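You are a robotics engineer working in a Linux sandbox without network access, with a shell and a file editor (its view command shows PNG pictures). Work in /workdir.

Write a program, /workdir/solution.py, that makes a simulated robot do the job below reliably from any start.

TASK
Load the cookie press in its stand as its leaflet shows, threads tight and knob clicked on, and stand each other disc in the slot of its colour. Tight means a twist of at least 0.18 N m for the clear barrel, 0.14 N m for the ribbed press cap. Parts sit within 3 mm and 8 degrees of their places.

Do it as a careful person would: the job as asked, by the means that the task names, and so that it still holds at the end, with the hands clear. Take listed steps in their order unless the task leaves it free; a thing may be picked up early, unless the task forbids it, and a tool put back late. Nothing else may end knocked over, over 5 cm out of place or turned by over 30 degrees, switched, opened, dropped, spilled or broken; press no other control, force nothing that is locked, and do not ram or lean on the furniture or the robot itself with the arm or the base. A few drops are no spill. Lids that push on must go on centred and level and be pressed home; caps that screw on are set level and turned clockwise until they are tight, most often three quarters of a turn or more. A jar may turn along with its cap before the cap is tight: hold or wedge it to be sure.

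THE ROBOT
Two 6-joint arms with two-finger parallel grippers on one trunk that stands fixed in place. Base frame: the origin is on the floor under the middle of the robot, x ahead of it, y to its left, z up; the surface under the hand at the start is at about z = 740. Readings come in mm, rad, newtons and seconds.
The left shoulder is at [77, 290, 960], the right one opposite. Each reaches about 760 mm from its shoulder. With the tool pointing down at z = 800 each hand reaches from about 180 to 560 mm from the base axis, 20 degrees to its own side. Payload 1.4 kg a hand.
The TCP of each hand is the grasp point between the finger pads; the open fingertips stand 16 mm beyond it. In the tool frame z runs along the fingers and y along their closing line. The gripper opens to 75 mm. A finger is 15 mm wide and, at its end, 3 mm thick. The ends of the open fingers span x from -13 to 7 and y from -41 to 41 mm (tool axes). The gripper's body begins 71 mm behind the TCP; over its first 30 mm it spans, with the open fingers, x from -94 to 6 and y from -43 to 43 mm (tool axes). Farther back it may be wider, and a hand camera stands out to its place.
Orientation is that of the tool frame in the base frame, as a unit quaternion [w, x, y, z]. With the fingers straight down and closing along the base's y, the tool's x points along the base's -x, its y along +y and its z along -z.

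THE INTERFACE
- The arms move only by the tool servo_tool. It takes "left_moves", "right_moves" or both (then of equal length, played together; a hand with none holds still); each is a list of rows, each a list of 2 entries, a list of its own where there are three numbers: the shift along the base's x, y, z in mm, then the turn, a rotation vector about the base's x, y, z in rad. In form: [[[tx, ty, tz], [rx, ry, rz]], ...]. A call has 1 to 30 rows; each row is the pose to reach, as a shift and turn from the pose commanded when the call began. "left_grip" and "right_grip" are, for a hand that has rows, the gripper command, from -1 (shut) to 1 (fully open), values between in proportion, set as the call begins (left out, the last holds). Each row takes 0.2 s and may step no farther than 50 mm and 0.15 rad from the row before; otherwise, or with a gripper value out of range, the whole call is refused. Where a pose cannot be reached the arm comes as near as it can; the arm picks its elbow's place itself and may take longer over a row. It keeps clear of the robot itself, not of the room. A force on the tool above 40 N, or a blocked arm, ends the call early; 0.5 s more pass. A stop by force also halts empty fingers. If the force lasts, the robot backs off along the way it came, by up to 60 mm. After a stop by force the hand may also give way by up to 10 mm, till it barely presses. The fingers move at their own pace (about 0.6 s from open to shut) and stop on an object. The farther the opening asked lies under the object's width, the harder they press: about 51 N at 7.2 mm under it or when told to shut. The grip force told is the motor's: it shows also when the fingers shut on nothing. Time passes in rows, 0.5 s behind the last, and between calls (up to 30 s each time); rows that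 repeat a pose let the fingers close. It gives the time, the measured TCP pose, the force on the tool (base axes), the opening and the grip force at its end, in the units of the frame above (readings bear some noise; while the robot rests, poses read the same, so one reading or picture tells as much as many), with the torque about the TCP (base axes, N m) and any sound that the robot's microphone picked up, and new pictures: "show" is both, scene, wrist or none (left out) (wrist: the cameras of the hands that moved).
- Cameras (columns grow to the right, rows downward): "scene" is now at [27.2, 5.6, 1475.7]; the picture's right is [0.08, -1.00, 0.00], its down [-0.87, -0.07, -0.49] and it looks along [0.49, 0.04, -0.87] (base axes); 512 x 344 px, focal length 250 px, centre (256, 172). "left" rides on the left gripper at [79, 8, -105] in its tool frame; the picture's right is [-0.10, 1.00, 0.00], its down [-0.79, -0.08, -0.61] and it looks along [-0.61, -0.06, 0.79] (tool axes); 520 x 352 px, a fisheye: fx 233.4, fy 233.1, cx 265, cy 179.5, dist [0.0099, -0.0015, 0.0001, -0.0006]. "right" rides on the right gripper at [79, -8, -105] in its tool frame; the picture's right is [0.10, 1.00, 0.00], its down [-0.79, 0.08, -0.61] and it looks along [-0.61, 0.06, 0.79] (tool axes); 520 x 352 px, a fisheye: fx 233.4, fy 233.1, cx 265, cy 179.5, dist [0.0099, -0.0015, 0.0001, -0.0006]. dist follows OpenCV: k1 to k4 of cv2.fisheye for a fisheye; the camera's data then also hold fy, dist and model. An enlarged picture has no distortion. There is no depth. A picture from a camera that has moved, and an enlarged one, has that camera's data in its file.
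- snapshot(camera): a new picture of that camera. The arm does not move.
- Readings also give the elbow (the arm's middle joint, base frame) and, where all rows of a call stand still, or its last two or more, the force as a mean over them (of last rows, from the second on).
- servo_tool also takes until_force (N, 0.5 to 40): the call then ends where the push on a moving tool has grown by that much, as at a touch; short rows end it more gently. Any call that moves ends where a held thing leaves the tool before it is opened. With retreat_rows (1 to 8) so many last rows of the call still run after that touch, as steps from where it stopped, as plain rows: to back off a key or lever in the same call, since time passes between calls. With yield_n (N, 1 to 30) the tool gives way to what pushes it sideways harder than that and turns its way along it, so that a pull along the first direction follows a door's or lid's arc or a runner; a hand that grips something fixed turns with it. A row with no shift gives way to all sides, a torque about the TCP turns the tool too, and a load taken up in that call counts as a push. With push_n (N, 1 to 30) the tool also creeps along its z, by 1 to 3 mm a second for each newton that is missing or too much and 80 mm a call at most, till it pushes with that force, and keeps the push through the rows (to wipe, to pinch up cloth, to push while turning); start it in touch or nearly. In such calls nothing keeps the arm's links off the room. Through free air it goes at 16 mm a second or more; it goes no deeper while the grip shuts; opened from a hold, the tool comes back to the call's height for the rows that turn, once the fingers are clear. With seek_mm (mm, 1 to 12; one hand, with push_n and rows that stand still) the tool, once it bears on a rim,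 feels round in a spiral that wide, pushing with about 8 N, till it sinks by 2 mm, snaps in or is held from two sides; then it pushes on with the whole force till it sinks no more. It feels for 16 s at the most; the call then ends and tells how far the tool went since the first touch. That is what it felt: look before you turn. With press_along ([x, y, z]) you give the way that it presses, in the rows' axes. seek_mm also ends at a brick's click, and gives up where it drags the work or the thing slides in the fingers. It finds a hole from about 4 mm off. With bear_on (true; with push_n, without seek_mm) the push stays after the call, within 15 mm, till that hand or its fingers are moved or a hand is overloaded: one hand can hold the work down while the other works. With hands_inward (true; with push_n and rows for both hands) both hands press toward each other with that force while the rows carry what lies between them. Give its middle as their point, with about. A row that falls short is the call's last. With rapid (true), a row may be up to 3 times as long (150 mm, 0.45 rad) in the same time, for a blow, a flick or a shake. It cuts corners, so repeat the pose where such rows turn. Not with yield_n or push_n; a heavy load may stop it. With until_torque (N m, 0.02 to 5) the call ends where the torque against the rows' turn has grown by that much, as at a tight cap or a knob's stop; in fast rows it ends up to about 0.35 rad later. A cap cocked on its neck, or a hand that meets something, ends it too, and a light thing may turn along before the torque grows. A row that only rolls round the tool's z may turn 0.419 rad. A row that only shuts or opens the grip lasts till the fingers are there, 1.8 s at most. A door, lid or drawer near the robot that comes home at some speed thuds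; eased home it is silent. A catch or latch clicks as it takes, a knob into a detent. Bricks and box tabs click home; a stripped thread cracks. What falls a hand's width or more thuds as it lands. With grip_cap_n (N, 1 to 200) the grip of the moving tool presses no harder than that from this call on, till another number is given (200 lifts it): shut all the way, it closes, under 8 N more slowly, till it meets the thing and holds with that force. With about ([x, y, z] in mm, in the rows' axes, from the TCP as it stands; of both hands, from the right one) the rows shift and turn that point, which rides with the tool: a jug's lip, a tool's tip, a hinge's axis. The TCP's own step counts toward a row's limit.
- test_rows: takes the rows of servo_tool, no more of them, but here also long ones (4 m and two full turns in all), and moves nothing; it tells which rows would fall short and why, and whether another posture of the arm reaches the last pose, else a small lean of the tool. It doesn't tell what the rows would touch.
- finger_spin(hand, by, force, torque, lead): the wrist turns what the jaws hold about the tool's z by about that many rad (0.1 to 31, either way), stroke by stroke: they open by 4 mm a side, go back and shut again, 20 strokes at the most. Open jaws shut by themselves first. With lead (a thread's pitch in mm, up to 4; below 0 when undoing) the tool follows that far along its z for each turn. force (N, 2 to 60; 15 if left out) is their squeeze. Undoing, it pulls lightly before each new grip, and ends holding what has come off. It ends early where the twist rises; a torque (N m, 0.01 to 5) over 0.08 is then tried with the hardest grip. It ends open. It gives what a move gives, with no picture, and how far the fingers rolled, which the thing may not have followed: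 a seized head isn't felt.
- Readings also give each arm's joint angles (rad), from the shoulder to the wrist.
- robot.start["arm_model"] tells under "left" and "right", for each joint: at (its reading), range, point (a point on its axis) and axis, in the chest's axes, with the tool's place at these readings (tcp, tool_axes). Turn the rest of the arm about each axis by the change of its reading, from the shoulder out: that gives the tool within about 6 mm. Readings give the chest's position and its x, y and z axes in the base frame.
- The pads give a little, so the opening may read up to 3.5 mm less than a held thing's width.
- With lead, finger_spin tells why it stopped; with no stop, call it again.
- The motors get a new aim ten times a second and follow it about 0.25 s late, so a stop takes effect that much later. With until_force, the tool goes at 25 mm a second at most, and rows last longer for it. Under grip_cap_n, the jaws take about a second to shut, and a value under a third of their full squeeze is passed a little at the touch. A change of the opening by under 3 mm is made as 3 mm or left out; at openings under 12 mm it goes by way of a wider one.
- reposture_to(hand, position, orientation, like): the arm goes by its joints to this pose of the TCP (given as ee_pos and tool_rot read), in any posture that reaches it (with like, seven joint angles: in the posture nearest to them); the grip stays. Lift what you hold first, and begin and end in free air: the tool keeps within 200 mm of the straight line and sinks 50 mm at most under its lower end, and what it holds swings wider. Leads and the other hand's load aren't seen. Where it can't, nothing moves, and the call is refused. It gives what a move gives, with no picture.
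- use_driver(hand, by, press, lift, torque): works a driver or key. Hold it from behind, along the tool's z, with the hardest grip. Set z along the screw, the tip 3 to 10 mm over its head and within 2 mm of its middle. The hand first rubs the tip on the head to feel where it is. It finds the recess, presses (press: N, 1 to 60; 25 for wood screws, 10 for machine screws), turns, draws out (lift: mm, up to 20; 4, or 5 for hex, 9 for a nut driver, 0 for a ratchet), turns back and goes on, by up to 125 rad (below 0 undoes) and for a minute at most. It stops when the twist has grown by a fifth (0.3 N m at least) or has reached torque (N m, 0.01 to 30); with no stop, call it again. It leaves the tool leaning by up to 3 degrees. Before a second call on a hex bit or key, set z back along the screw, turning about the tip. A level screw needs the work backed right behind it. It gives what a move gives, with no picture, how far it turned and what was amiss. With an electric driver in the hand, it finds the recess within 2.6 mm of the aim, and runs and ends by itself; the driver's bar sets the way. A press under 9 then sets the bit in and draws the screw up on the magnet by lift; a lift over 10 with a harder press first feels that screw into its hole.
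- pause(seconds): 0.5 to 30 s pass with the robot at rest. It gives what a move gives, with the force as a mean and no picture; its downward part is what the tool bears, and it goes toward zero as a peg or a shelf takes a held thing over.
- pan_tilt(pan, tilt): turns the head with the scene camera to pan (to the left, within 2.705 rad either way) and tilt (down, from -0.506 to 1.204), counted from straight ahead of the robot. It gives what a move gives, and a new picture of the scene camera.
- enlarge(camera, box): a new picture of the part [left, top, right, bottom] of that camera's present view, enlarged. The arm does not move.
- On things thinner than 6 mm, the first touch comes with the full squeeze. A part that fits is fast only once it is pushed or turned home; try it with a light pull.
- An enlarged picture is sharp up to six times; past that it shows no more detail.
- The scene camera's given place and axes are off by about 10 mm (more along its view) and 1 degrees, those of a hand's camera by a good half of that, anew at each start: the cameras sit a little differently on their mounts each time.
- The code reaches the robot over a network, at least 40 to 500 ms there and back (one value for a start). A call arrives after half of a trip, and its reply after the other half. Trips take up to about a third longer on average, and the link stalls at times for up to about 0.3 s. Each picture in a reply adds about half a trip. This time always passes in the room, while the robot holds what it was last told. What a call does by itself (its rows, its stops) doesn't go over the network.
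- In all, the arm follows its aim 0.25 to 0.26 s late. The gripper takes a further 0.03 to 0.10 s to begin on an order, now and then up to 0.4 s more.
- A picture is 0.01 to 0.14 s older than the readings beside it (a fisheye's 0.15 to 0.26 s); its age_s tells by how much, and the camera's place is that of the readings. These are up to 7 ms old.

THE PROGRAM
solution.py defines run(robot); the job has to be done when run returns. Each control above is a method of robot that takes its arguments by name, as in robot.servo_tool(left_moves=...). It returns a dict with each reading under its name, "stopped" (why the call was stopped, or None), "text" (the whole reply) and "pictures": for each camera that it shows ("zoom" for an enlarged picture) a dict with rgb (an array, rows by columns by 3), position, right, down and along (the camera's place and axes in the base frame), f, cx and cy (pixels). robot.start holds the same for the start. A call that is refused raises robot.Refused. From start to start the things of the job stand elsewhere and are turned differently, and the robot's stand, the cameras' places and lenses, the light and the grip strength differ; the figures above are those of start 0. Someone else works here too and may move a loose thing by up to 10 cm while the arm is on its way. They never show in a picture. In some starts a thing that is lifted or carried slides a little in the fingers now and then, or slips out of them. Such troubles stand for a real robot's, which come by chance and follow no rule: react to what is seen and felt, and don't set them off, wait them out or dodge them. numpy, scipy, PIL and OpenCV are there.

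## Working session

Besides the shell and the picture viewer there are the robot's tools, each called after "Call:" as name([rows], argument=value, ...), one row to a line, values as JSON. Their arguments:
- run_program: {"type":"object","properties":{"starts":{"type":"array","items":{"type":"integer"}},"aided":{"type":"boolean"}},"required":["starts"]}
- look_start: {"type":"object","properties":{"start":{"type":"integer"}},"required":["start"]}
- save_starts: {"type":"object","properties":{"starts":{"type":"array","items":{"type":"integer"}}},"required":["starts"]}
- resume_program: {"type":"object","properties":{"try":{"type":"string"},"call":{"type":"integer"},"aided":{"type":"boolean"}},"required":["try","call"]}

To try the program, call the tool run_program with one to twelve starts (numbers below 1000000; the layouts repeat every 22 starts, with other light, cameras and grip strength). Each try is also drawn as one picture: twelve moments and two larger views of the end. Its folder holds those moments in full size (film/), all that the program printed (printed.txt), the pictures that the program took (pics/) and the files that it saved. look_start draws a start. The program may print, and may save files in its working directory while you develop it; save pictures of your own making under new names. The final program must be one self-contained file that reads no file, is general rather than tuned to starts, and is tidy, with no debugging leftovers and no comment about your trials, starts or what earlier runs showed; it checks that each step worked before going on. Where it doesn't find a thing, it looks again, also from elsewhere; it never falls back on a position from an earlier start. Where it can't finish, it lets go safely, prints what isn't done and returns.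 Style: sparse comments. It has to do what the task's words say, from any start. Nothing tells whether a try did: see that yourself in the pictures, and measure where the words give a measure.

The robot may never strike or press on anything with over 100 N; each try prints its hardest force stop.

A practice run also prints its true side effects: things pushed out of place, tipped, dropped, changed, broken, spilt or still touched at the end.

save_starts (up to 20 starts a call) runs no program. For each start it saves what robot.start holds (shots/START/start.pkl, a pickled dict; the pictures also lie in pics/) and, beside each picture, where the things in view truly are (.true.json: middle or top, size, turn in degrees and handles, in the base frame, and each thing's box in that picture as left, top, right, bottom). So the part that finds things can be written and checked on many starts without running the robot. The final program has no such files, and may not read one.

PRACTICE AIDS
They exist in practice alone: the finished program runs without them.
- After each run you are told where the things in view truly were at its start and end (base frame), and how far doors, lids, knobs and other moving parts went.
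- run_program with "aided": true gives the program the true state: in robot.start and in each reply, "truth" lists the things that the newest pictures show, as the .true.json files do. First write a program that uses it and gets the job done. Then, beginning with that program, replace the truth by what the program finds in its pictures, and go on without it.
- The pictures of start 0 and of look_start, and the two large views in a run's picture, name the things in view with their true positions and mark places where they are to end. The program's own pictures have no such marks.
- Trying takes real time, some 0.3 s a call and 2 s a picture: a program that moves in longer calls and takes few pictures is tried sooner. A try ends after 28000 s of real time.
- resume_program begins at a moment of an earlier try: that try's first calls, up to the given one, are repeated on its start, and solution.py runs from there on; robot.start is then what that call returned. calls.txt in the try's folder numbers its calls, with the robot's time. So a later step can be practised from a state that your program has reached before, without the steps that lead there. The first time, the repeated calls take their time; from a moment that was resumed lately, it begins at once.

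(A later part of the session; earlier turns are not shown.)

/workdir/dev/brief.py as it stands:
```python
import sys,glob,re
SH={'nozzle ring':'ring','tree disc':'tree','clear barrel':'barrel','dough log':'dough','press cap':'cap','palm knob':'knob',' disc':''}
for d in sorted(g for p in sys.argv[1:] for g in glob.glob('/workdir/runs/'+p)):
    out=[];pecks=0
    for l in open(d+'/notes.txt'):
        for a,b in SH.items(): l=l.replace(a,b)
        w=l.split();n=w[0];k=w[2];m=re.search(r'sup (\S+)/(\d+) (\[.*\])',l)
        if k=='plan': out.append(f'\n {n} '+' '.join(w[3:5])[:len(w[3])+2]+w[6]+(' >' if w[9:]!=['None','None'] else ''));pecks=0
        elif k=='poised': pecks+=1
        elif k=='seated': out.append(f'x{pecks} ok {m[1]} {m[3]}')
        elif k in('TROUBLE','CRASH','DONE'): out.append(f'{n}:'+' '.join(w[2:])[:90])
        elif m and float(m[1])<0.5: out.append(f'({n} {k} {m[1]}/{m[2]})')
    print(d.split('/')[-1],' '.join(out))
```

```bash
cd /workdir && ls && wc -l src/*.py && cat dev/env && python3 dev/brief.py '027_*' | awk '/^027/ || /TROUBLE|CRASH|\(|x[2-9]/' | head -120
```

```text
dev
pics
runs
shots
solution.py
src
start0
   344 src/arm.py
    44 src/cam.py
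   230 src/fit.py
   581 src/job.py
    90 src/kin.py
   163 src/plan.py
   186 src/shape.py
   451 src/survey.py
   310 src/world.py
  2399 total
027_start66 
 42 tree l24 63:TROUBLE injected x0 ok 0.77 [-0.2 -0.3 0.4|-0.7 -0.1 -0.0] 
 110 shell r0 > x2 ok 0.98 [-0.6 0.5 -0.2|0.0 -0.0 0.1] 
 222 dough r24 234:TROUBLE injected x0 ok 0.37 [-2.5 0.1 -4.7|2.8 -11.6 0.0] 
 360 knob r16 371:TROUBLE injected 
 378 knob r16 x2 ok 0.84 [-0.5 -0.6 1.2|-0.1 -0.1 0.0] 
027_start67 
 18 ring l52 x2 ok 0.91 [0.5 -0.2 -0.1|0.0 0.0 -0.1] 
 77 barrel l48 87:TROUBLE injected 
 101 barrel l-62 > (112 held 0.24/41) 
 269 cap r52 > 289:TROUBLE injected 
 538 shell r0 549:TROUBLE injected x0 ok 0.08 [0.1 -0.3 0.5|0.2 -0.0 0.4] 
 557 shell r38 > 576:TROUBLE the fingers missed the shell 
 582 shell r38 > 598:TROUBLE the fingers missed the shell 
 604 shell r38 > (623 held 0.25/15) 
 628 shell r-38 650:TROUBLE the fingers missed the shell 
 658 shell r-38 676:TROUBLE the fingers missed the shell 
 684 shell r-38 712:TROUBLE stopped in row 3 (right hand): the held thing left the tool; the commanded pose is 712:CRASH Trouble('stopped in row 3 (right hand): the held thing left the tool; the commanded 
027_start68 
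 174 piston r24 184:TROUBLE injected 
 194 piston l-90 > (196 piston 0.32/37) 
 284 knob r24 294:TROUBLE injected x0 ok 0.11 [-0.2 0.2 -0.5|0.5 -2.4 -0.0] 
 378 heart r0 391:TROUBLE injected x0 ok 0.35 [0.2 -0.8 0.3|0.9 -0.1 1.8] 
027_start69 
 94 shell l0 > 111:TROUBLE injected x0 ok 0.13 [-0.1 0.0 -0.4|-1.0 0.2 -0.1] 
 118 shell l0 > 120:TROUBLE the shell is not where it was 
 125 shell l0 > 127:TROUBLE the shell is not where it was 
 132 shell l0 > 134:TROUBLE the shell is not where it was 
 139 shell l0 > 141:TROUBLE the shell is not where it was 
 146 shell l0 > 148:TROUBLE the shell is not where it was 148:CRASH Trouble('the shell is not where it was')
027_start70 
 18 ring l16 30:TROUBLE injected x0 ok 0.19 [-0.6 0.0 -4.1|0.3 -0.4 0.1] x0 ok 0.23 [0.5 -0.1 1.1|-1.1 0.4 -0.2] x0 ok 0.18 [-0.8 -0.4 -2.1|0.4 -2.1 -0.5] x0 ok 0.19 [0.0 0.7 5.8|-3.1 0.1 0.3] x0 ok 0.16 [-0.3 -0.5 -9.0|0.3 0.6 0.7] 62:TROUBLE the ring is not in sight x0 ok 0.19 [0.3 -0.5 1.1|0.3 -1.1 0.0] x0 ok 0.14 [-0.3 -0.8 -4.8|0.3 -0.6 -0.2] x0 ok 0.21 [0.1 0.2 5.1|-0.9 -0.7 0.4] x0 ok 0.19 [-0.2 -0.5 -9.0|-0.1 0.5 0.4] 90:TROUBLE the ring is not in sight x0 ok 0.22 [0.6 -0.9 0.3|-0.5 -1.6 0.2] x0 ok 0.15 [-0.5 -0.5 -4.6|0.9 -0.1 0.6] x0 ok 0.17 [0.2 0.6 6.0|-2.6 -0.9 0.0] x0 ok 0.23 [0.2 -0.6 -8.6|-1.0 0.2 -0.9] 118:TROUBLE the ring is not in sight x0 ok 0.15 [-0.6 -0.1 0.1|1.9 -0.0 1.0] x0 ok 0.14 [-0.4 -0.6 -1.6|1.3 -1.0 0.2] x0 ok 0.16 [0.1 0.4 6.2|-1.6 -0.2 0.5] x0 ok 0.14 [-0.9 0.7 7.3|-5.0 -3.2 0.1] 146:TROUBLE the ring is not in sight x0 ok 0.14 [0.6 0.5 -0.6|-1.7 0.4 0.7] x0 ok 0.11 [-0.1 0.1 0.1|0.3 -0.2 0.1] x0 ok 0.21 [0.1 0.6 6.1|-2.6 -0.9 0.2] x0 ok 0.23 [0.1 -0.6 -8.6|-1.4 0.0 -0.7] 174:TROUBLE the ring is not in sight 174:CRASH Trouble('the ring is not in sight')
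027_start71 
 38 tree l0 50:TROUBLE injected 
 161 dough r16 175:TROUBLE injected 
 287 knob r16 303:TROUBLE injected x0 ok 0.09 [-0.1 -0.2 -1.4|1.6 -1.1 -0.0] 
027_start72 
 75 barrel l-62 > 90:TROUBLE injected 
 95 barrel l-62 > (97 held 0.24/45) 
 189 cap r16 199:TROUBLE injected 
 349 shell r0 361:TROUBLE injected 
 371 shell r38 (373 shell 0.26/14) 373:TROUBLE the shell is not where it was 
 382 shell r38 (384 shell 0.33/26) (387 shell 0.09/7) 387:TROUBLE the shell is not where it was 
 396 shell r38 (398 shell 0.28/14) 398:TROUBLE the shell is not where it was 
 407 shell r38 (409 shell 0.30/19) (414 shell 0.08/6) 414:TROUBLE the shell is not where it was 
 423 shell r38 (425 shell 0.28/15) 425:TROUBLE the shell is not where it was 425:CRASH Trouble('the shell is not where it was')
027_start73 
 85 barrel r62 > (96 held 0.45/67) 
 175 piston l32 186:TROUBLE injected 
 271 knob l32 284:TROUBLE injected x0 ok 0.09 [-0.0 -0.2 0.1|0.7 0.7 0.0] 
 344 heart l0 355:TROUBLE injected x0 ok 0.21 [-0.0 -0.7 4.2|1.4 0.1 0.1] x0 ok 0.10 [0.2 0.2 0.6|0.2 0.0 -0.2] x0 ok 0.06 [-0.0 -0.0 -0.3|-0.7 -0.0 -0.0] x0 ok 0.09 [-0.1 0.8 4.1|-2.5 -0.1 0.1] 392:TROUBLE the heart is not in sight 
 401 heart r0 410:TROUBLE the fingers missed the heart x0 ok 0.21 [0.1 -0.7 4.1|1.4 0.1 0.1] x0 ok 0.13 [0.1 0.1 0.7|0.5 0.0 -0.4] x0 ok 0.06 [-0.1 -0.0 -0.3|-0.7 -0.0 -0.0] x0 ok 0.12 [-0.4 0.8 4.0|-2.1 -0.1 -0.1] 447:TROUBLE the heart is not in sight x0 ok 0.21 [0.1 -0.7 4.2|1.4 0.1 0.1] x0 ok 0.10 [0.1 0.1 0.8|0.3 0.0 -0.3] x0 ok 0.06 [-0.0 0.0 -0.3|-0.8 -0.0 -0.1] x0 ok 0.09 [0.5 0.7 4.4|-1.6 -0.1 -0.1] 483:TROUBLE the heart is not in sight x0 ok 0.18 [-0.2 -0.8 4.2|1.4 0.1 -0.0] x0 ok 0.10 [0.1 0.0 0.7|0.6 0.0 -0.3] x0 ok 0.03 [-0.0 -0.0 -0.2|-0.4 -0.0 -0.0] x0 ok 0.10 [-0.0 0.8 4.2|-2.2 -0.1 -0.4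] 519:TROUBLE the heart is not in sight 519:CRASH Trouble('the heart is not in sight')
027_start74 
 80 fish r0 > 90:TROUBLE injected x0 ok 0.97 [-0.6 0.5 -1.9|-1.4 -0.0 -0.1] 
 194 dough r8 204:TROUBLE injected 
 211 dough r-90 > 219:TROUBLE stopped in row 5 (right hand): the held thing left the tool; the commanded pose is 
 442 shell l0 452:TROUBLE injected x0 ok 0.29 [0.2 -2.4 0.7|7.2 0.2 0.4] 
027_start75 
 18 ring l8 33:TROUBLE injected 
 178 piston r16 188:TROUBLE injected x0 ok 0.32 [1.2 0.1 -0.6|-0.0 0.6 -0.0] x0 ok 0.17 [0.0 -0.6 2.8|0.3 0.3 -0.0] x0 ok 0.21 [0.1 0.4 1.3|-4.1 0.9 0.0] x0 ok 0.17 [-0.8 0.1 -2.0|-0.8 -3.4 0.0] 227:TROUBLE the piston is not in sight x0 ok 0.33 [1.2 0.2 -1.3|-0.5 0.8 -0.0] x0 ok 0.16 [-0.5 0.0 -2.4|1.9 -2.5 -0.0] 
 339 star l0 353:TROUBLE injected 356:TROUBLE the stand is not where it was 
 361 star l0 363:TROUBLE the star is not where it was 
 368 star l0 370:TROUBLE the star is not where it was 
 375 star l0 377:TROUBLE the star is not where it was 
 382 star l0 384:TROUBLE the star is not where it was 384:CRASH Trouble('the star is not where it was')
```

```bash
cd /workdir && cat src/job.py
```

```text
from plan import *
from contextlib import suppress
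from itertools import product


PADS = np.array([0.0, 0.0, 10.0])


def lifted(T, h):
    return pose(h * UP) @ T


class Job:
    def __init__(self, robot):
        self.robot, self.belief = robot, Belief()
        self.world = World(self.belief)
        self.survey = Survey(robot, self.world)
        self.arms = [Arm(robot, side, self.belief) for side in ('left', 'right')]
        self.taken = None

    def note(self, *words, **things):
        pass

    # moving about

    def travel(self, arm, goal, opening=None):
        """Takes the arm to a pose, or to joint readings, around whatever stands in the way."""
        parking = goal.ndim == 1
        for other in self.arms:
            if other is not arm and not parking:
                self.park(other)
        arm.aim()
        points = self.world.obstacles(*(arm.load or ())[:1])
        stops = route(arm, goal if parking else arm.joints(goal)[0], max(arm.width, opening or 0), points, arm.load)
        if stops is None:
            raise Trouble('no free way for the arm')
        arm.parked = False
        self.must(arm.swing(stops, grip=opening, hold=int(not parking)))

    def must(self, reply):
        if reply['stopped']:
            raise Trouble(reply['stopped'])
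        return reply

    def park(self, arm):
        if not arm.parked:
            self.travel(arm, arm.aside)
            arm.parked = True

    def look_around(self):
        for arm in self.arms:
            self.park(arm)
        for pan in (0.0, 0.3, -0.3):
            self.survey.shoot(pan)
            if self.survey.read(*(arm.load[0] for arm in self.arms if arm.load)):
                self.note('survey', {p.name: p.T is not None and np.r_[p.centre(), np.degrees(np.arccos(p.T[2, 2]))].round().astype(int).tolist() for p in self.world.parts.values() if not p.home and p not in self.world.pockets.values()})
                return
        raise Trouble('the stand is not in sight')

    def start(self):
        for arm in self.arms:
            arm.find_fingers()
            self.must(arm.swing([arm.aside]))
            arm.parked = True
        self.look_around()
        self.persist(self.calibrate)

    def calibrate(self, mishaps):
        """Each hand looks at the stand from two sides, which ties the arms and the head to it."""
        for arm in self.arms:
            for turn in (-40, 40):
                self.travel(arm, self.viewpoint(arm, turn + 8 * mishaps))
                view = arm.wide()
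                self.see_stand(arm, view, radius=45)
            arm.palette = Palette(view, self.survey.palette)
        return self.survey.read()

    def viewpoint(self, arm, turn):
        target = apply(self.belief.stand(), DECK * UP)
        d = target - SH[arm.side]
        yaw = np.degrees(np.arctan2(d[1], d[0])) + turn
        poses = [pose(target - R @ (arm.mount[:3, 3] + reach * ry(0.2) @ arm.mount[:3, 2]), R)
                 for reach in (290, 340, 400, 470) for tilt in (0, 15, 30) for R in (hand(yaw, tilt), hand(yaw - turn / 2, tilt))]
        points = self.world.obstacles()
        costs = [pose_cost(arm, lifted(T, -35), 75, points, 35) + 0.15 * i for i, T in enumerate(poses)]
        if not np.isfinite(min(costs)):
            raise Trouble('no place to look from')
        return poses[int(np.argmin(costs))]

    # looking with the hand

    def blocks(self, arm, *leave):
        held = placed(arm.tool() @ arm.load[1], arm.load[0].cover) if arm.load and arm.load[0] not in leave else []
        near = [s for p in self.world.parts.values() if p.T is not None and p not in leave
                and np.linalg.norm(p.centre() - arm.tool()[:3, 3]) < 260 for s in placed(p.T, p.cover)]
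        return arm.blocks() + held + near

    def around(self, seat):
        return apply(self.belief.stand(), spokes(8) * (42 if seat[2, 2] > 0.5 else 55) + seat[:3, 3] * [1, 1, 0] + 28 * UP)

    def see_stand(self, arm, view, radius=None):
        """Finds the stand, with the parts that sit fast in it, and so learns the arm's errors too."""
        self.belief.loosen_stand(0.3, 0.15)
        fast = [p for p in self.world.parts.values() if p.home and p.name in ('nozzle ring', 'clear barrel', 'press cap')]
        shape = Group([(self.survey.stand_shape, pose())] + [(p.shape, p.seat) for p in fast])
        blocks = self.blocks(arm, *fast)
        guess = self.belief.stand()
        for last in (False, True):
            prior, update = self.belief.sight(arm.camera, self.belief.stand, np.zeros((6, 6)))
            fix = search(shape, view, guess, prior, blocks, radius)
            self.note('stand', fix=fix, shape=shape, view=view, blocks=blocks, was=guess, prior=prior, arm=arm)
            if fix.support > 0.6 or last:
                break
            self.belief.touched(arm.side)
            self.belief.loosen_stand(2, 1)
        if fix.support < 0.4 or fix.count < 20:
            raise Trouble('the stand is not where it was')
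        update(fix)
        view.T = arm.camera()
        self.world.settle()

    def see_part(self, arm, part, unsure=7.0):
        """Finds a resting part from close by. It is taken to rest flat unless a leaning pose fits clearly better."""
        def attempt(guess, lean):
            lies = abs(guess[2, 2]) < 0.5
            others = swivelled(guess, part.centre(guess), (-8, 8) if unsure > 3 and (len(part.likes) == 6 or lies) else ())
            if lies and part.name == 'clear barrel':
                prior = spread(unsure, lean / 4, lean / 4, unsure)
                return search(barrel_outline(), view, guess, prior, blocks, others=others, rough=True), lambda fix: fix.T
            prior, update = self.belief.sight(arm.camera, lambda x: guess, spread(unsure, 0.3 + lean / 4 + unsure / 10, lean, unsure))
            return search(part.shape, view, guess, prior, blocks, others=others), update

        view = arm.close_up(np.vstack([apply(part.T, part.body) + 2.5 * unsure * u for u in spokes(4)]))
        blocks, guesses, part.rivals = self.blocks(arm, part), [part.T] + part.rivals, []
        lean = 5.0 if part.name == 'dough log' else max(part.height / 60, 0.3)
        fix, update = max((attempt(guess, lean) for guess in guesses), key=lambda a: a[0].support)
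        if unsure > 3 and (part.astray or fix.support < 0.5):
            leaning = max((attempt(guess, 11) for guess in guesses), key=lambda a: a[0].support)
            self.note('leaning', fix.support, leaning[0].support, len(guesses))
            if leaning[0].support > max(fix.support + 0.14, 0.5):
                fix, update = leaning
        self.note(part.name, fix=fix, shape=part.shape, view=view, blocks=blocks, was=part.T, arm=arm)
        if fix.support <= 0.3:
            raise Trouble(f'the {part.name} is not where it was')
        part.T = update(fix)

    def see_spare(self, arm, part):
        """Finds a disc by the holder that it stands in, and makes sure of its colour."""
        world, guess = self.world, self.world.holder
        view = arm.close_up(apply(guess, box((-105, 105), (-42, 42), (0, 50))))
        blocks = self.blocks(arm)
        prior, update = self.belief.sight(arm.camera, lambda x: guess, spread(12, 1, 0.2, 4))
        fix = search(self.survey.holder_shape, view, guess, prior, blocks, 20, [guess @ pose((x, 0, 0)) for x in (-36, 36)])
        self.note('holder', fix=fix, shape=self.survey.holder_shape, view=view, blocks=blocks, was=guess, prior=prior, arm=arm)
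        if fix.support < 0.4:
            raise Trouble('the holder is not where it was')
        world.holder = update(fix)
        world.settle()
        view.T = arm.camera()
        self.note('hue', rim_hue(arm.palette, view, part.T))
        if not suits(part.name, rim_hue(arm.palette, view, part.T)):
            for inmate in list(world.pockets.values()):
                world.unseat(inmate)
            self.survey.fill_pockets(lambda T: rim_hue(arm.palette, view, T))
            raise Trouble(f'the {part.name} is not where it was')

    def see_ends(self, part):
        """Tells the top of the lying barrel from its foot."""
        points, looks = self.world.obstacles(), []
        for arm in self.arms:
            turns = [hand(yaw, tilt) for yaw in range(-120, 121, 10) for tilt in (-12, 0, 12)]
            poses = [pose(part.centre() - R @ arm.mount[:3, 3] - 215 * sight, R) for R in turns
                     for sight in [R @ ry(0.35) @ arm.mount[:3, 2]] if abs(sight @ part.T[:3, 2]) < 0.13]
            looks.append((*best_pose(arm, poses, 75, points, 10), arm))
        _, T, arm = min(looks, key=lambda look: look[0])
        if T is not None:
            self.travel(arm, T, 75)
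            self.see_part(arm, part)
            score = uprightness(part, *(arm.close_up(apply(S, cylinder(24, -4, 12))) for S in (part.T, part.T @ part.flip)))
            self.note('ends', score, part.T[:3, 2])
            if score < 0:
                part.T = part.T @ part.flip
        part.ends_known = True

    def see_load(self, arm, view):
        """Finds how the part sits in the fingers."""
        part, H = arm.load
        T, blocks = arm.tool() @ H, arm.blocks()
        both = np.kron(np.eye(2), arm.tool()[:3, :3])
        tight = both @ np.diag(np.array([0.7, 0.4, 0.7, *np.radians([0.5, 0.8, 0.5])])**2) @ both.T
        fix = refine(part.shape, [view], T, tight, blocks, (2, 1.2, 0.8, 0.5, 0.5), plain=True)
        for drop, margin in ((0, 1.08), (9, 1.2), (18, 1.2)):
            S = lifted(T, -drop)
            free = search(part.shape, view, S, spread(3, 3, 3, 5), blocks, plain=True,
                          others=swivelled(S, S[:3, 3], (-6, 6) if len(part.likes) == 6 else ()))
            if free.count > margin * fix.count + 2:
                self.note('slid', drop, fix.count, free.count)
                fix = free
        self.note('held ' + part.name, fix=fix, shape=part.shape, view=view, blocks=blocks, was=T)
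        if fix.support > 0.35:
            arm.load = part, inv(arm.tool()) @ fix.T

    def inspect(self, arm, part, put_there=True):
        """Whether the part is down in the seat that it was last carried to."""
        slot = part.slot
        seat, part.seat = seat_of(self.world, part, slot)[0], None
        part.T = self.belief.stand() @ seat
        view = arm.close_up(np.vstack([apply(part.T, part.body), self.around(seat)]))
        self.see_stand(arm, view)
        T, part.T = self.belief.stand() @ seat, None
        blocks = arm.blocks() + placed(self.belief.stand(), self.survey.stand_shape.solids)
        blocks += [s for p in self.world.parts.values() if p.seat is not None for s in placed(p.T, p.shape.solids)]
        fix = search(part.shape, view, T, spread(1.5, 4, 4, 3), blocks)
        self.note('seated ' + part.name, fix=fix, shape=part.shape, view=view, blocks=blocks, was=T, arm=arm)
        high = fix.support > 0.5 and between(T, fix.T)[2] > 2.8
        if part.name == 'tree disc':
            there, high = tone_share(arm.palette, view, apply(T, spokes(48) * 21 + 3 * UP), blocks, 'green') > 0.5, False
        elif part.name in HUES:
            there = suits(part.name, rim_hue(arm.palette, view, T)) and (put_there or fix.support > 0.45)
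        elif part.name == 'dough log':
            there = put_there or hue_of(arm.palette, view, apply(T, np.vstack([spokes(16) * r + 50 * UP for r in (5, 10, 14)])), 0)[0] > 0.3
        else:
            there = fix.support > (0.3 if put_there else 0.5)
        if there:
            part.seat = inv(self.belief.stand()) @ fix.T if high else seat
            part.home = not high and slot is None and part.name not in FASTENED
            if part.name in HUES:
                self.world.lodgers[self.world.slots[part.name] if slot is None else slot] = part
        part.astray |= not there
        self.world.settle()
        return there and not high

    def hunt(self, part):
        """Looks with the hands for a part that the head doesn't see: in its seat, and all around."""
        part.astray = True
        for arm, turn in product(self.arms, (-40, 40)):
            self.travel(arm, self.viewpoint(arm, turn), 75)
            if part.sent:
                self.inspect(arm, part, put_there=False)
            if part.T is None:
                self.survey.seek(part, [arm.wide()], arm.close_up, arm.palette)
            if part.T is not None:
                return
        raise Trouble(f'the {part.name} is not in sight')

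    # taking and leaving

    def grasp(self, part, option):
        """Shuts the fingers on a resting part; gives up early if it lies otherwise than the plan took it to."""
        arm, grip = option.arm, option.grip

        def tool():
            return part.T @ option.like @ grip.G

        planned, rise, thin = tool(), rise_over(part, part.T, tool()), part.height < 5 and abs(part.T[2, 2]) > 0.8
        self.travel(arm, lifted(planned, rise), opening_for(grip))
        if part.seat is not None:
            self.see_stand(arm, arm.close_up(self.around(part.seat)))
        elif part in self.world.pockets.values():
            self.see_spare(arm, part)
        else:
            self.see_part(arm, part)
        if np.linalg.norm(between(planned, tool()) * [1, 1, 1, 80, 80, 80]) > 16:
            return False
        self.must(arm.go(lifted(tool(), rise - 16), step=9, hold=1))
        arm.trim(PADS, apply(tool(), PADS), 2, 3)
        self.must(arm.go(tool(), step=7, hold=2))
        if thin and part.seat is None:
            self.see_part(arm, part, 1.0)
        for _ in range(4):
            if abs(between(tool(), arm.tool())[2]) > (0.9 if thin else 2):
                self.must(arm.go(lifted(tool(), 12), hold=1))
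                self.must(arm.go(tool(), step=5, hold=2))
        arm.relax()
        arm.trim(PADS, apply(tool(), PADS), 1.2, 4)
        self.note('at grasp', between(tool(), arm.tool()))
        arm.grip(0, grip_cap_n=part.force)
        self.note('gripped', arm.width, arm.reply[arm.side + '_grasp_force'], between(tool(), arm.tool()))
        if not grip.holds(arm.width):
            arm.grip(opening_for(grip), grip_cap_n=200)
            raise Trouble(f'the fingers missed the {part.name}')
        centre = pose(grip.G[:3, 3] * [0, 0, 1] if grip.kind != 'faces' else grip.G[:3, 3])
        wanted = inv(grip.G) @ centre
        off = between(wanted, inv(arm.tool()) @ part.T @ option.like @ centre) * [1, 0, 1, 0, 1, 0]
        arm.load, self.taken = (part, nudge(wanted, off) @ inv(centre)), option
        return True

    def lift(self, arm):
        part, H = arm.load
        rise = rise_over(part, arm.tool() @ H, arm.tool())
        if part.seat is not None:
            rise = max(rise, seat_of(self.world, part)[1] + 10)
        self.world.unseat(part)
        self.belief.touched(arm.side)
        self.must(arm.go(lifted(arm.tool(), 8), lifted(arm.tool(), rise + 4), step=14))

    def let_go(self, arm, grip, rise, hold_still=False):
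        part, H = arm.load
        part.T, arm.load = arm.tool() @ H, None
        if not hold_still:
            self.must(arm.relax())
        self.must(arm.grip(opening_for(grip), grip_cap_n=200))
        self.must(arm.go(lifted(arm.tool(), max(rise, rise_over(part, part.T, arm.tool()))), hold=1))
        self.belief.touched(arm.side)

    def set_down(self, option, T):
        arm, part = option.arm, option.arm.load[0]

        def tool(h):
            return lifted(T @ option.like @ inv(arm.load[1]), h)

        self.travel(arm, tool(25))
        self.see_load(arm, arm.close_up(apply(arm.tool() @ arm.load[1], part.body)))
        self.must(arm.go(tool(7), hold=1))
        if between(tool(7), arm.tool())[2] < 5:
            self.must(arm.go(tool(-3), step=3, hold=1, free=False))
        self.note('set down', between(tool(0), arm.tool()))
        self.let_go(arm, option.grip, 20)
        part.T = pose((part.centre() - part.centre(T)) * [1, 1, 0]) @ T

    def insert(self, option, slot):
        """Brings the held part into its seat, as far as it goes with a push. False if it doesn't go in."""
        arm, part = option.arm, option.arm.load[0]
        seat, entry = seat_of(self.world, part, slot)
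        short = SHORT.get(part.name, 0)

        def tool(h):
            return lifted(self.belief.stand() @ seat @ option.like @ inv(arm.load[1]), h)

        def look():
            view = arm.close_up(np.vstack([self.around(seat), apply(arm.tool() @ arm.load[1], part.body)]))
            if option.grip.kind != 'faces':
                self.see_load(arm, view)
            self.see_stand(arm, view)

        def gap():
            return apply(arm.tool(), foot())[2] - apply(tool(0), foot())[2]

        def foot():
            body = apply(arm.tool() @ arm.load[1], part.body)
            return apply(inv(arm.tool()), body[body[:, 2] < body[:, 2].min() + 3].mean(0))

        def poised():
            q = arm.joints(tool(entry))[0]
            q[1] += 8 / jacobian(arm.side, q)[2, 1]
            return arm.tool_at(q)

        self.travel(arm, tool(entry + 28))
        look()
        for shift in np.vstack([np.zeros((2, 3)), 1.3 * spokes(3), 2.2 * spokes(5, 1)]):
            self.must(arm.go(poised(), step=7, hold=2))
            if gap() > entry + 16:
                return False
            look()
            miss = arm.trim(foot(), apply(tool(entry), foot()) + shift, 0.5, 6, dipping=True)
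            self.note('poised', miss, between(tool(entry), arm.tool()))
            self.must(arm.dip(foot(), apply(tool(entry), foot())[2] - (3 if entry - short < 3 else 8)))
            self.note('dipped', between(tool(entry), arm.tool()), arm.reply[arm.side + '_force'])
            self.belief.touched(arm.side)
            if entry - short < 3 or gap() < entry - 2.2:
                break
            self.must(arm.go(tool(entry + 24)))
        else:
            return False
        if part.name == 'tree disc':
            look()
            miss = arm.trim(foot(), apply(tool(short), foot()), 0.4, 8)
            self.note('trimmed', miss, between(tool(short), arm.tool()), arm.reply[arm.side + '_force'])
        else:
            self.must(arm.go(tool(short), step=6, hold=1, free=False))
            self.note('down', between(tool(short), arm.tool()), arm.reply[arm.side + '_force'], sounds(arm.reply))
        if part.name not in SHORT:
            self.must(arm.follow([arm.joints(tool(max(gap() - 3, 0)))[0]] * 2, press=(0, 3), hold=2))
            self.note('pressed', between(tool(short), arm.tool()), arm.reply[arm.side + '_force'], sounds(arm.reply))
        part.seat = seat
        return True

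    def click(self, option, part):
        """Pushes the knob on, harder and harder, till it is heard to snap or bears more than a loose one could."""
        arm = option.arm
        q = arm.joints(self.belief.stand() @ part.seat @ option.like @ inv(arm.load[1]))[0]
        for force in (6, 11, 15, 18, 22, 26, 31):
            reply = arm.follow([q] * 2, press=(force - 3, force), hold=2)
            self.note('pressed', force, between(arm.tool_at(q), arm.tool()), arm.reply[arm.side + '_force'], sounds(reply), reply['stopped'])
            if 'snap' in reply['text']:
                return True
        return reply[arm.side + '_force'][2] > 27

    def twist(self, arm, axis, wanted):
        """Winds the wrist up against the thread; whether it bore this twist over the joints' friction."""
        before, start = arm.tool(), arm.aim()
        about = apply(arm.read @ inv(before), axis)
        for angle in np.arange(0.05, 0.24, 0.02):
            reply = self.must(arm.send([pose(about, rot(-angle * arm.to_read(UP))) @ pose(-about) @ start] * 3))
            lever = (arm.tool()[:3, 3] - axis) / 1000
            torque = (reply[arm.side + '_wrist_torque'] + np.cross(lever, reply[arm.side + '_force']))[2] - 0.12
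            self.note('twist', angle, torque, between(before, arm.tool()))
            if torque >= wanted:
                return True
        return False

    def screw(self, option, part, degrees):
        """Turns the part stroke by stroke, clockwise or, below zero, back. Gives the turn at which it came tight."""
        arm, grip, H = option.arm, option.grip, option.arm.load[1]
        T = self.belief.stand() @ part.seat @ option.like
        first, last = stroke_range(arm, part, grip, lifted(T, 11), self.world.obstacles(part))[::int(np.sign(degrees))]
        self.note('strokes', first, last)

        def state():
            now = inv(T) @ arm.tool() @ H
            return np.degrees(np.arctan2(now[1, 0], now[0, 0])) * T[2, 2], now[2, 3] * T[2, 2]

        def turn(to, step, h):
            angles = np.linspace(state()[0], to, int(abs(to - state()[0]) / step) + 2)[1:]
            return [arm.joints(lifted(S @ inv(H), h))[0] for S in swivelled(T, T[:3, 3], angles)]

        turned, height = 0, state()[1]
        for _ in range(40):
            start, h = state()
            reply = arm.follow(turn(last, 6.5, h), **(dict(press=4, until_torque=0.25) if degrees > 0 else {}))
            self.note('stroke', between(T, arm.tool() @ H), reply['stopped'], 100 * np.array(reply[arm.side + '_wrist_torque']), reply[arm.side + '_force'], sounds(reply))
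            tight = degrees > 0 and reply['stopped'] and self.twist(arm, T[:3, 3], TWIST[part.name] + 0.18)
            turned += abs(state()[0] - start)
            if tight or turned > abs(degrees):
                return turned if tight else None
            if abs(state()[0] - last) < 15:
                arm.send([fk(arm.side, arm.q)[0]] * 2, grip=opening_for(grip) - 6, grip_cap_n=200)
                H = inv(grip.G)
                arm.load = part, H
                self.must(arm.follow(turn(first, 7.8, max(height - np.sign(degrees) * PITCH * turned / 360, 0))))
                arm.grip(0, grip_cap_n=part.force)

    def fasten(self, option):
        """Screws or clicks the part that is held in its seat, lets it go and checks on it."""
        arm, part = option.arm, option.arm.load[0]
        if part.name in TWIST and self.screw(option, part, 1350) is None:
            self.lift(arm)
            if part.name == 'clear barrel':
                arm.load, part.ends_known = (part, arm.load[1] @ part.flip), True
                self.taken.grip = min(part.grips, key=lambda g: np.abs(g.G - part.flip @ option.grip.G).max())
            raise Trouble(f'the thread of the {part.name} does not take')
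        fast = part.name != 'palm knob' or self.click(option, part)
        self.let_go(arm, option.grip, 20, part.name in SHORT)
        if not self.inspect(arm, part):
            part.cocked = part.name in TWIST and part.seat is not None
            raise Trouble(f'the {part.name} is not down in its seat')
        if not fast:
            raise Trouble('the knob has not clicked')
        part.home = part.slot is None

    # the job

    def back_off(self, arm):
        arm.go(lifted(arm.tool(), 25), hold=3, free=False)

    def recover(self):
        """Gets the hands clear after a mishap, and finds out afresh where everything is."""
        for arm in self.arms:
            part = arm.load and arm.load[0]
            if part and part.seat is not None:
                self.let_go(arm, self.taken.grip, 20)
            elif not arm.parked:
                self.back_off(arm)
            if arm.load and not self.taken.grip.holds(arm.width):
                seat = self.belief.stand() @ seat_of(self.world, part, part.slot)[0]
                near = part.sent and np.linalg.norm(between(seat, arm.tool() @ arm.load[1])[:2]) < 60
                arm.load, part.astray = None, True
                arm.grip(75, grip_cap_n=200)
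                if near:
                    self.inspect(arm, part, put_there=False)
        self.world.settle()
        self.look_around()

    def carry(self, part, aside):
        """Takes a part one stage nearer to its place, or aside. True if it was carried anywhere."""
        arm = next((a for a in self.arms if a.load), None)
        if arm is None and part.T is None:
            return self.hunt(part)
        if arm is None and part.name == 'clear barrel' and abs(part.T[2, 2]) < 0.5 and not part.ends_known:
            self.see_ends(part)
        if arm is None and not aside and part.name in STACK and (others := in_the_way(self.world, self.arms, part)):
            return self.place(others[0], aside=True)
        move = plan_move(self.world, self.arms, part, arm and {(arm, self.taken.grip): self.taken}, aside)
        if not np.isfinite(move.cost):
            raise Trouble(f'no way to take the {part.name} to its place')
        self.note('plan', part.name, move.take.arm.side, move.take.grip.kind, move.take.grip.tilt, move.take.cost, move.leave.cost,
                  move.slot, None if move.spot is None else move.spot[:3, 2:])
        if arm is None and not self.grasp(part, move.take):
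            return False
        part.slot, part.sent = move.slot, move.spot is None
        if part.name in FASTENED and part.seat is not None:
            part.seat = seat_of(self.world, part)[0]
            if not part.cocked:
                return self.fasten(move.take)
            self.screw(move.take, part, -1000)
            part.cocked = False
        if arm is None:
            self.lift(move.take.arm)
        if move.spot is not None:
            self.set_down(move.leave, move.spot)
        elif self.insert(move.leave, move.slot):
            self.fasten(move.leave)
        else:
            self.back_off(move.leave.arm)
            if part.name in STACK:
                self.carry(part, aside=True)
            raise Trouble(f'the {part.name} does not go in')
        return True

    def persist(self, step):
        """Repeats a step till it tells that it is done, and recovers after each mishap."""
        mishaps, shaken = 0, False
        for _ in range(24):
            try:
                if shaken:
                    self.recover()
                shaken = False
                if step(mishaps):
                    return
            except (Trouble, self.robot.Refused) as why:
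                self.note('TROUBLE', why)
                mishaps, shaken = mishaps + 1, True
                if mishaps > 5:
                    raise
        raise Trouble('the work does not get on')

    def place(self, part, aside=False):
        def step(mishaps):
            self.save(part.name)
            part.astray |= mishaps > 1
            return part.home or self.carry(part, aside) and aside

        self.persist(step)

    def work(self):
        world = self.world
        spares = [world.parts[name] for name in HUES]
        for part in map(world.parts.get, STACK):
            if part.name == 'clear barrel' and not part.home:
                for spare in spares:
                    if spare.seat is None and spare.T is not None and hemmed_in(world, self.arms, spare):
                        self.place(spare, aside=True)
            self.place(part)
        while spares := [p for p in spares if not p.home]:
            ready = [p for p in spares if world.slots[p.name] not in world.lodgers]
            moves = {p: plan_move(world, self.arms, p) for p in ready if p.T is not None}
            self.place(max(ready, key=lambda p: p in moves and (1 + (moves[p].slot is not None)) * np.isfinite(moves[p].cost)))
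        for arm in self.arms:
            self.park(arm)

    def give_up(self):
        """Puts down what is held and takes the hands away."""
        for arm in self.arms:
            with suppress(Exception):
                if arm.load and arm.load[0].seat is None and self.taken.grip.holds(arm.width):
                    self.carry(arm.load[0], aside=True)
            with suppress(Exception):
                if arm.load:
                    part, H = arm.load
                    over = apply(arm.tool() @ H, part.body)[:, 2].min() - TABLE
                    if part.seat is None:
                        arm.go(lifted(arm.tool(), -over), step=5, free=False, until_force=8)
                    self.let_go(arm, self.taken.grip, 30)
            with suppress(Exception):
                if not arm.parked:
                    self.back_off(arm)
                self.park(arm)


def run(robot):
    job = Job(robot)
    try:
        job.start()
        job.work()
    except Exception as why:
        job.give_up()
        print(f'Stopped: {why}. Not done:', ', '.join(p.name for p in job.world.parts.values() if not p.home) or 'nothing')


def sounds(reply):
    return [l for l in reply['text'].split('\n') if not l.startswith(('left', 'right', 'time', 'chest', 'head pan', 'stopped'))]
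```

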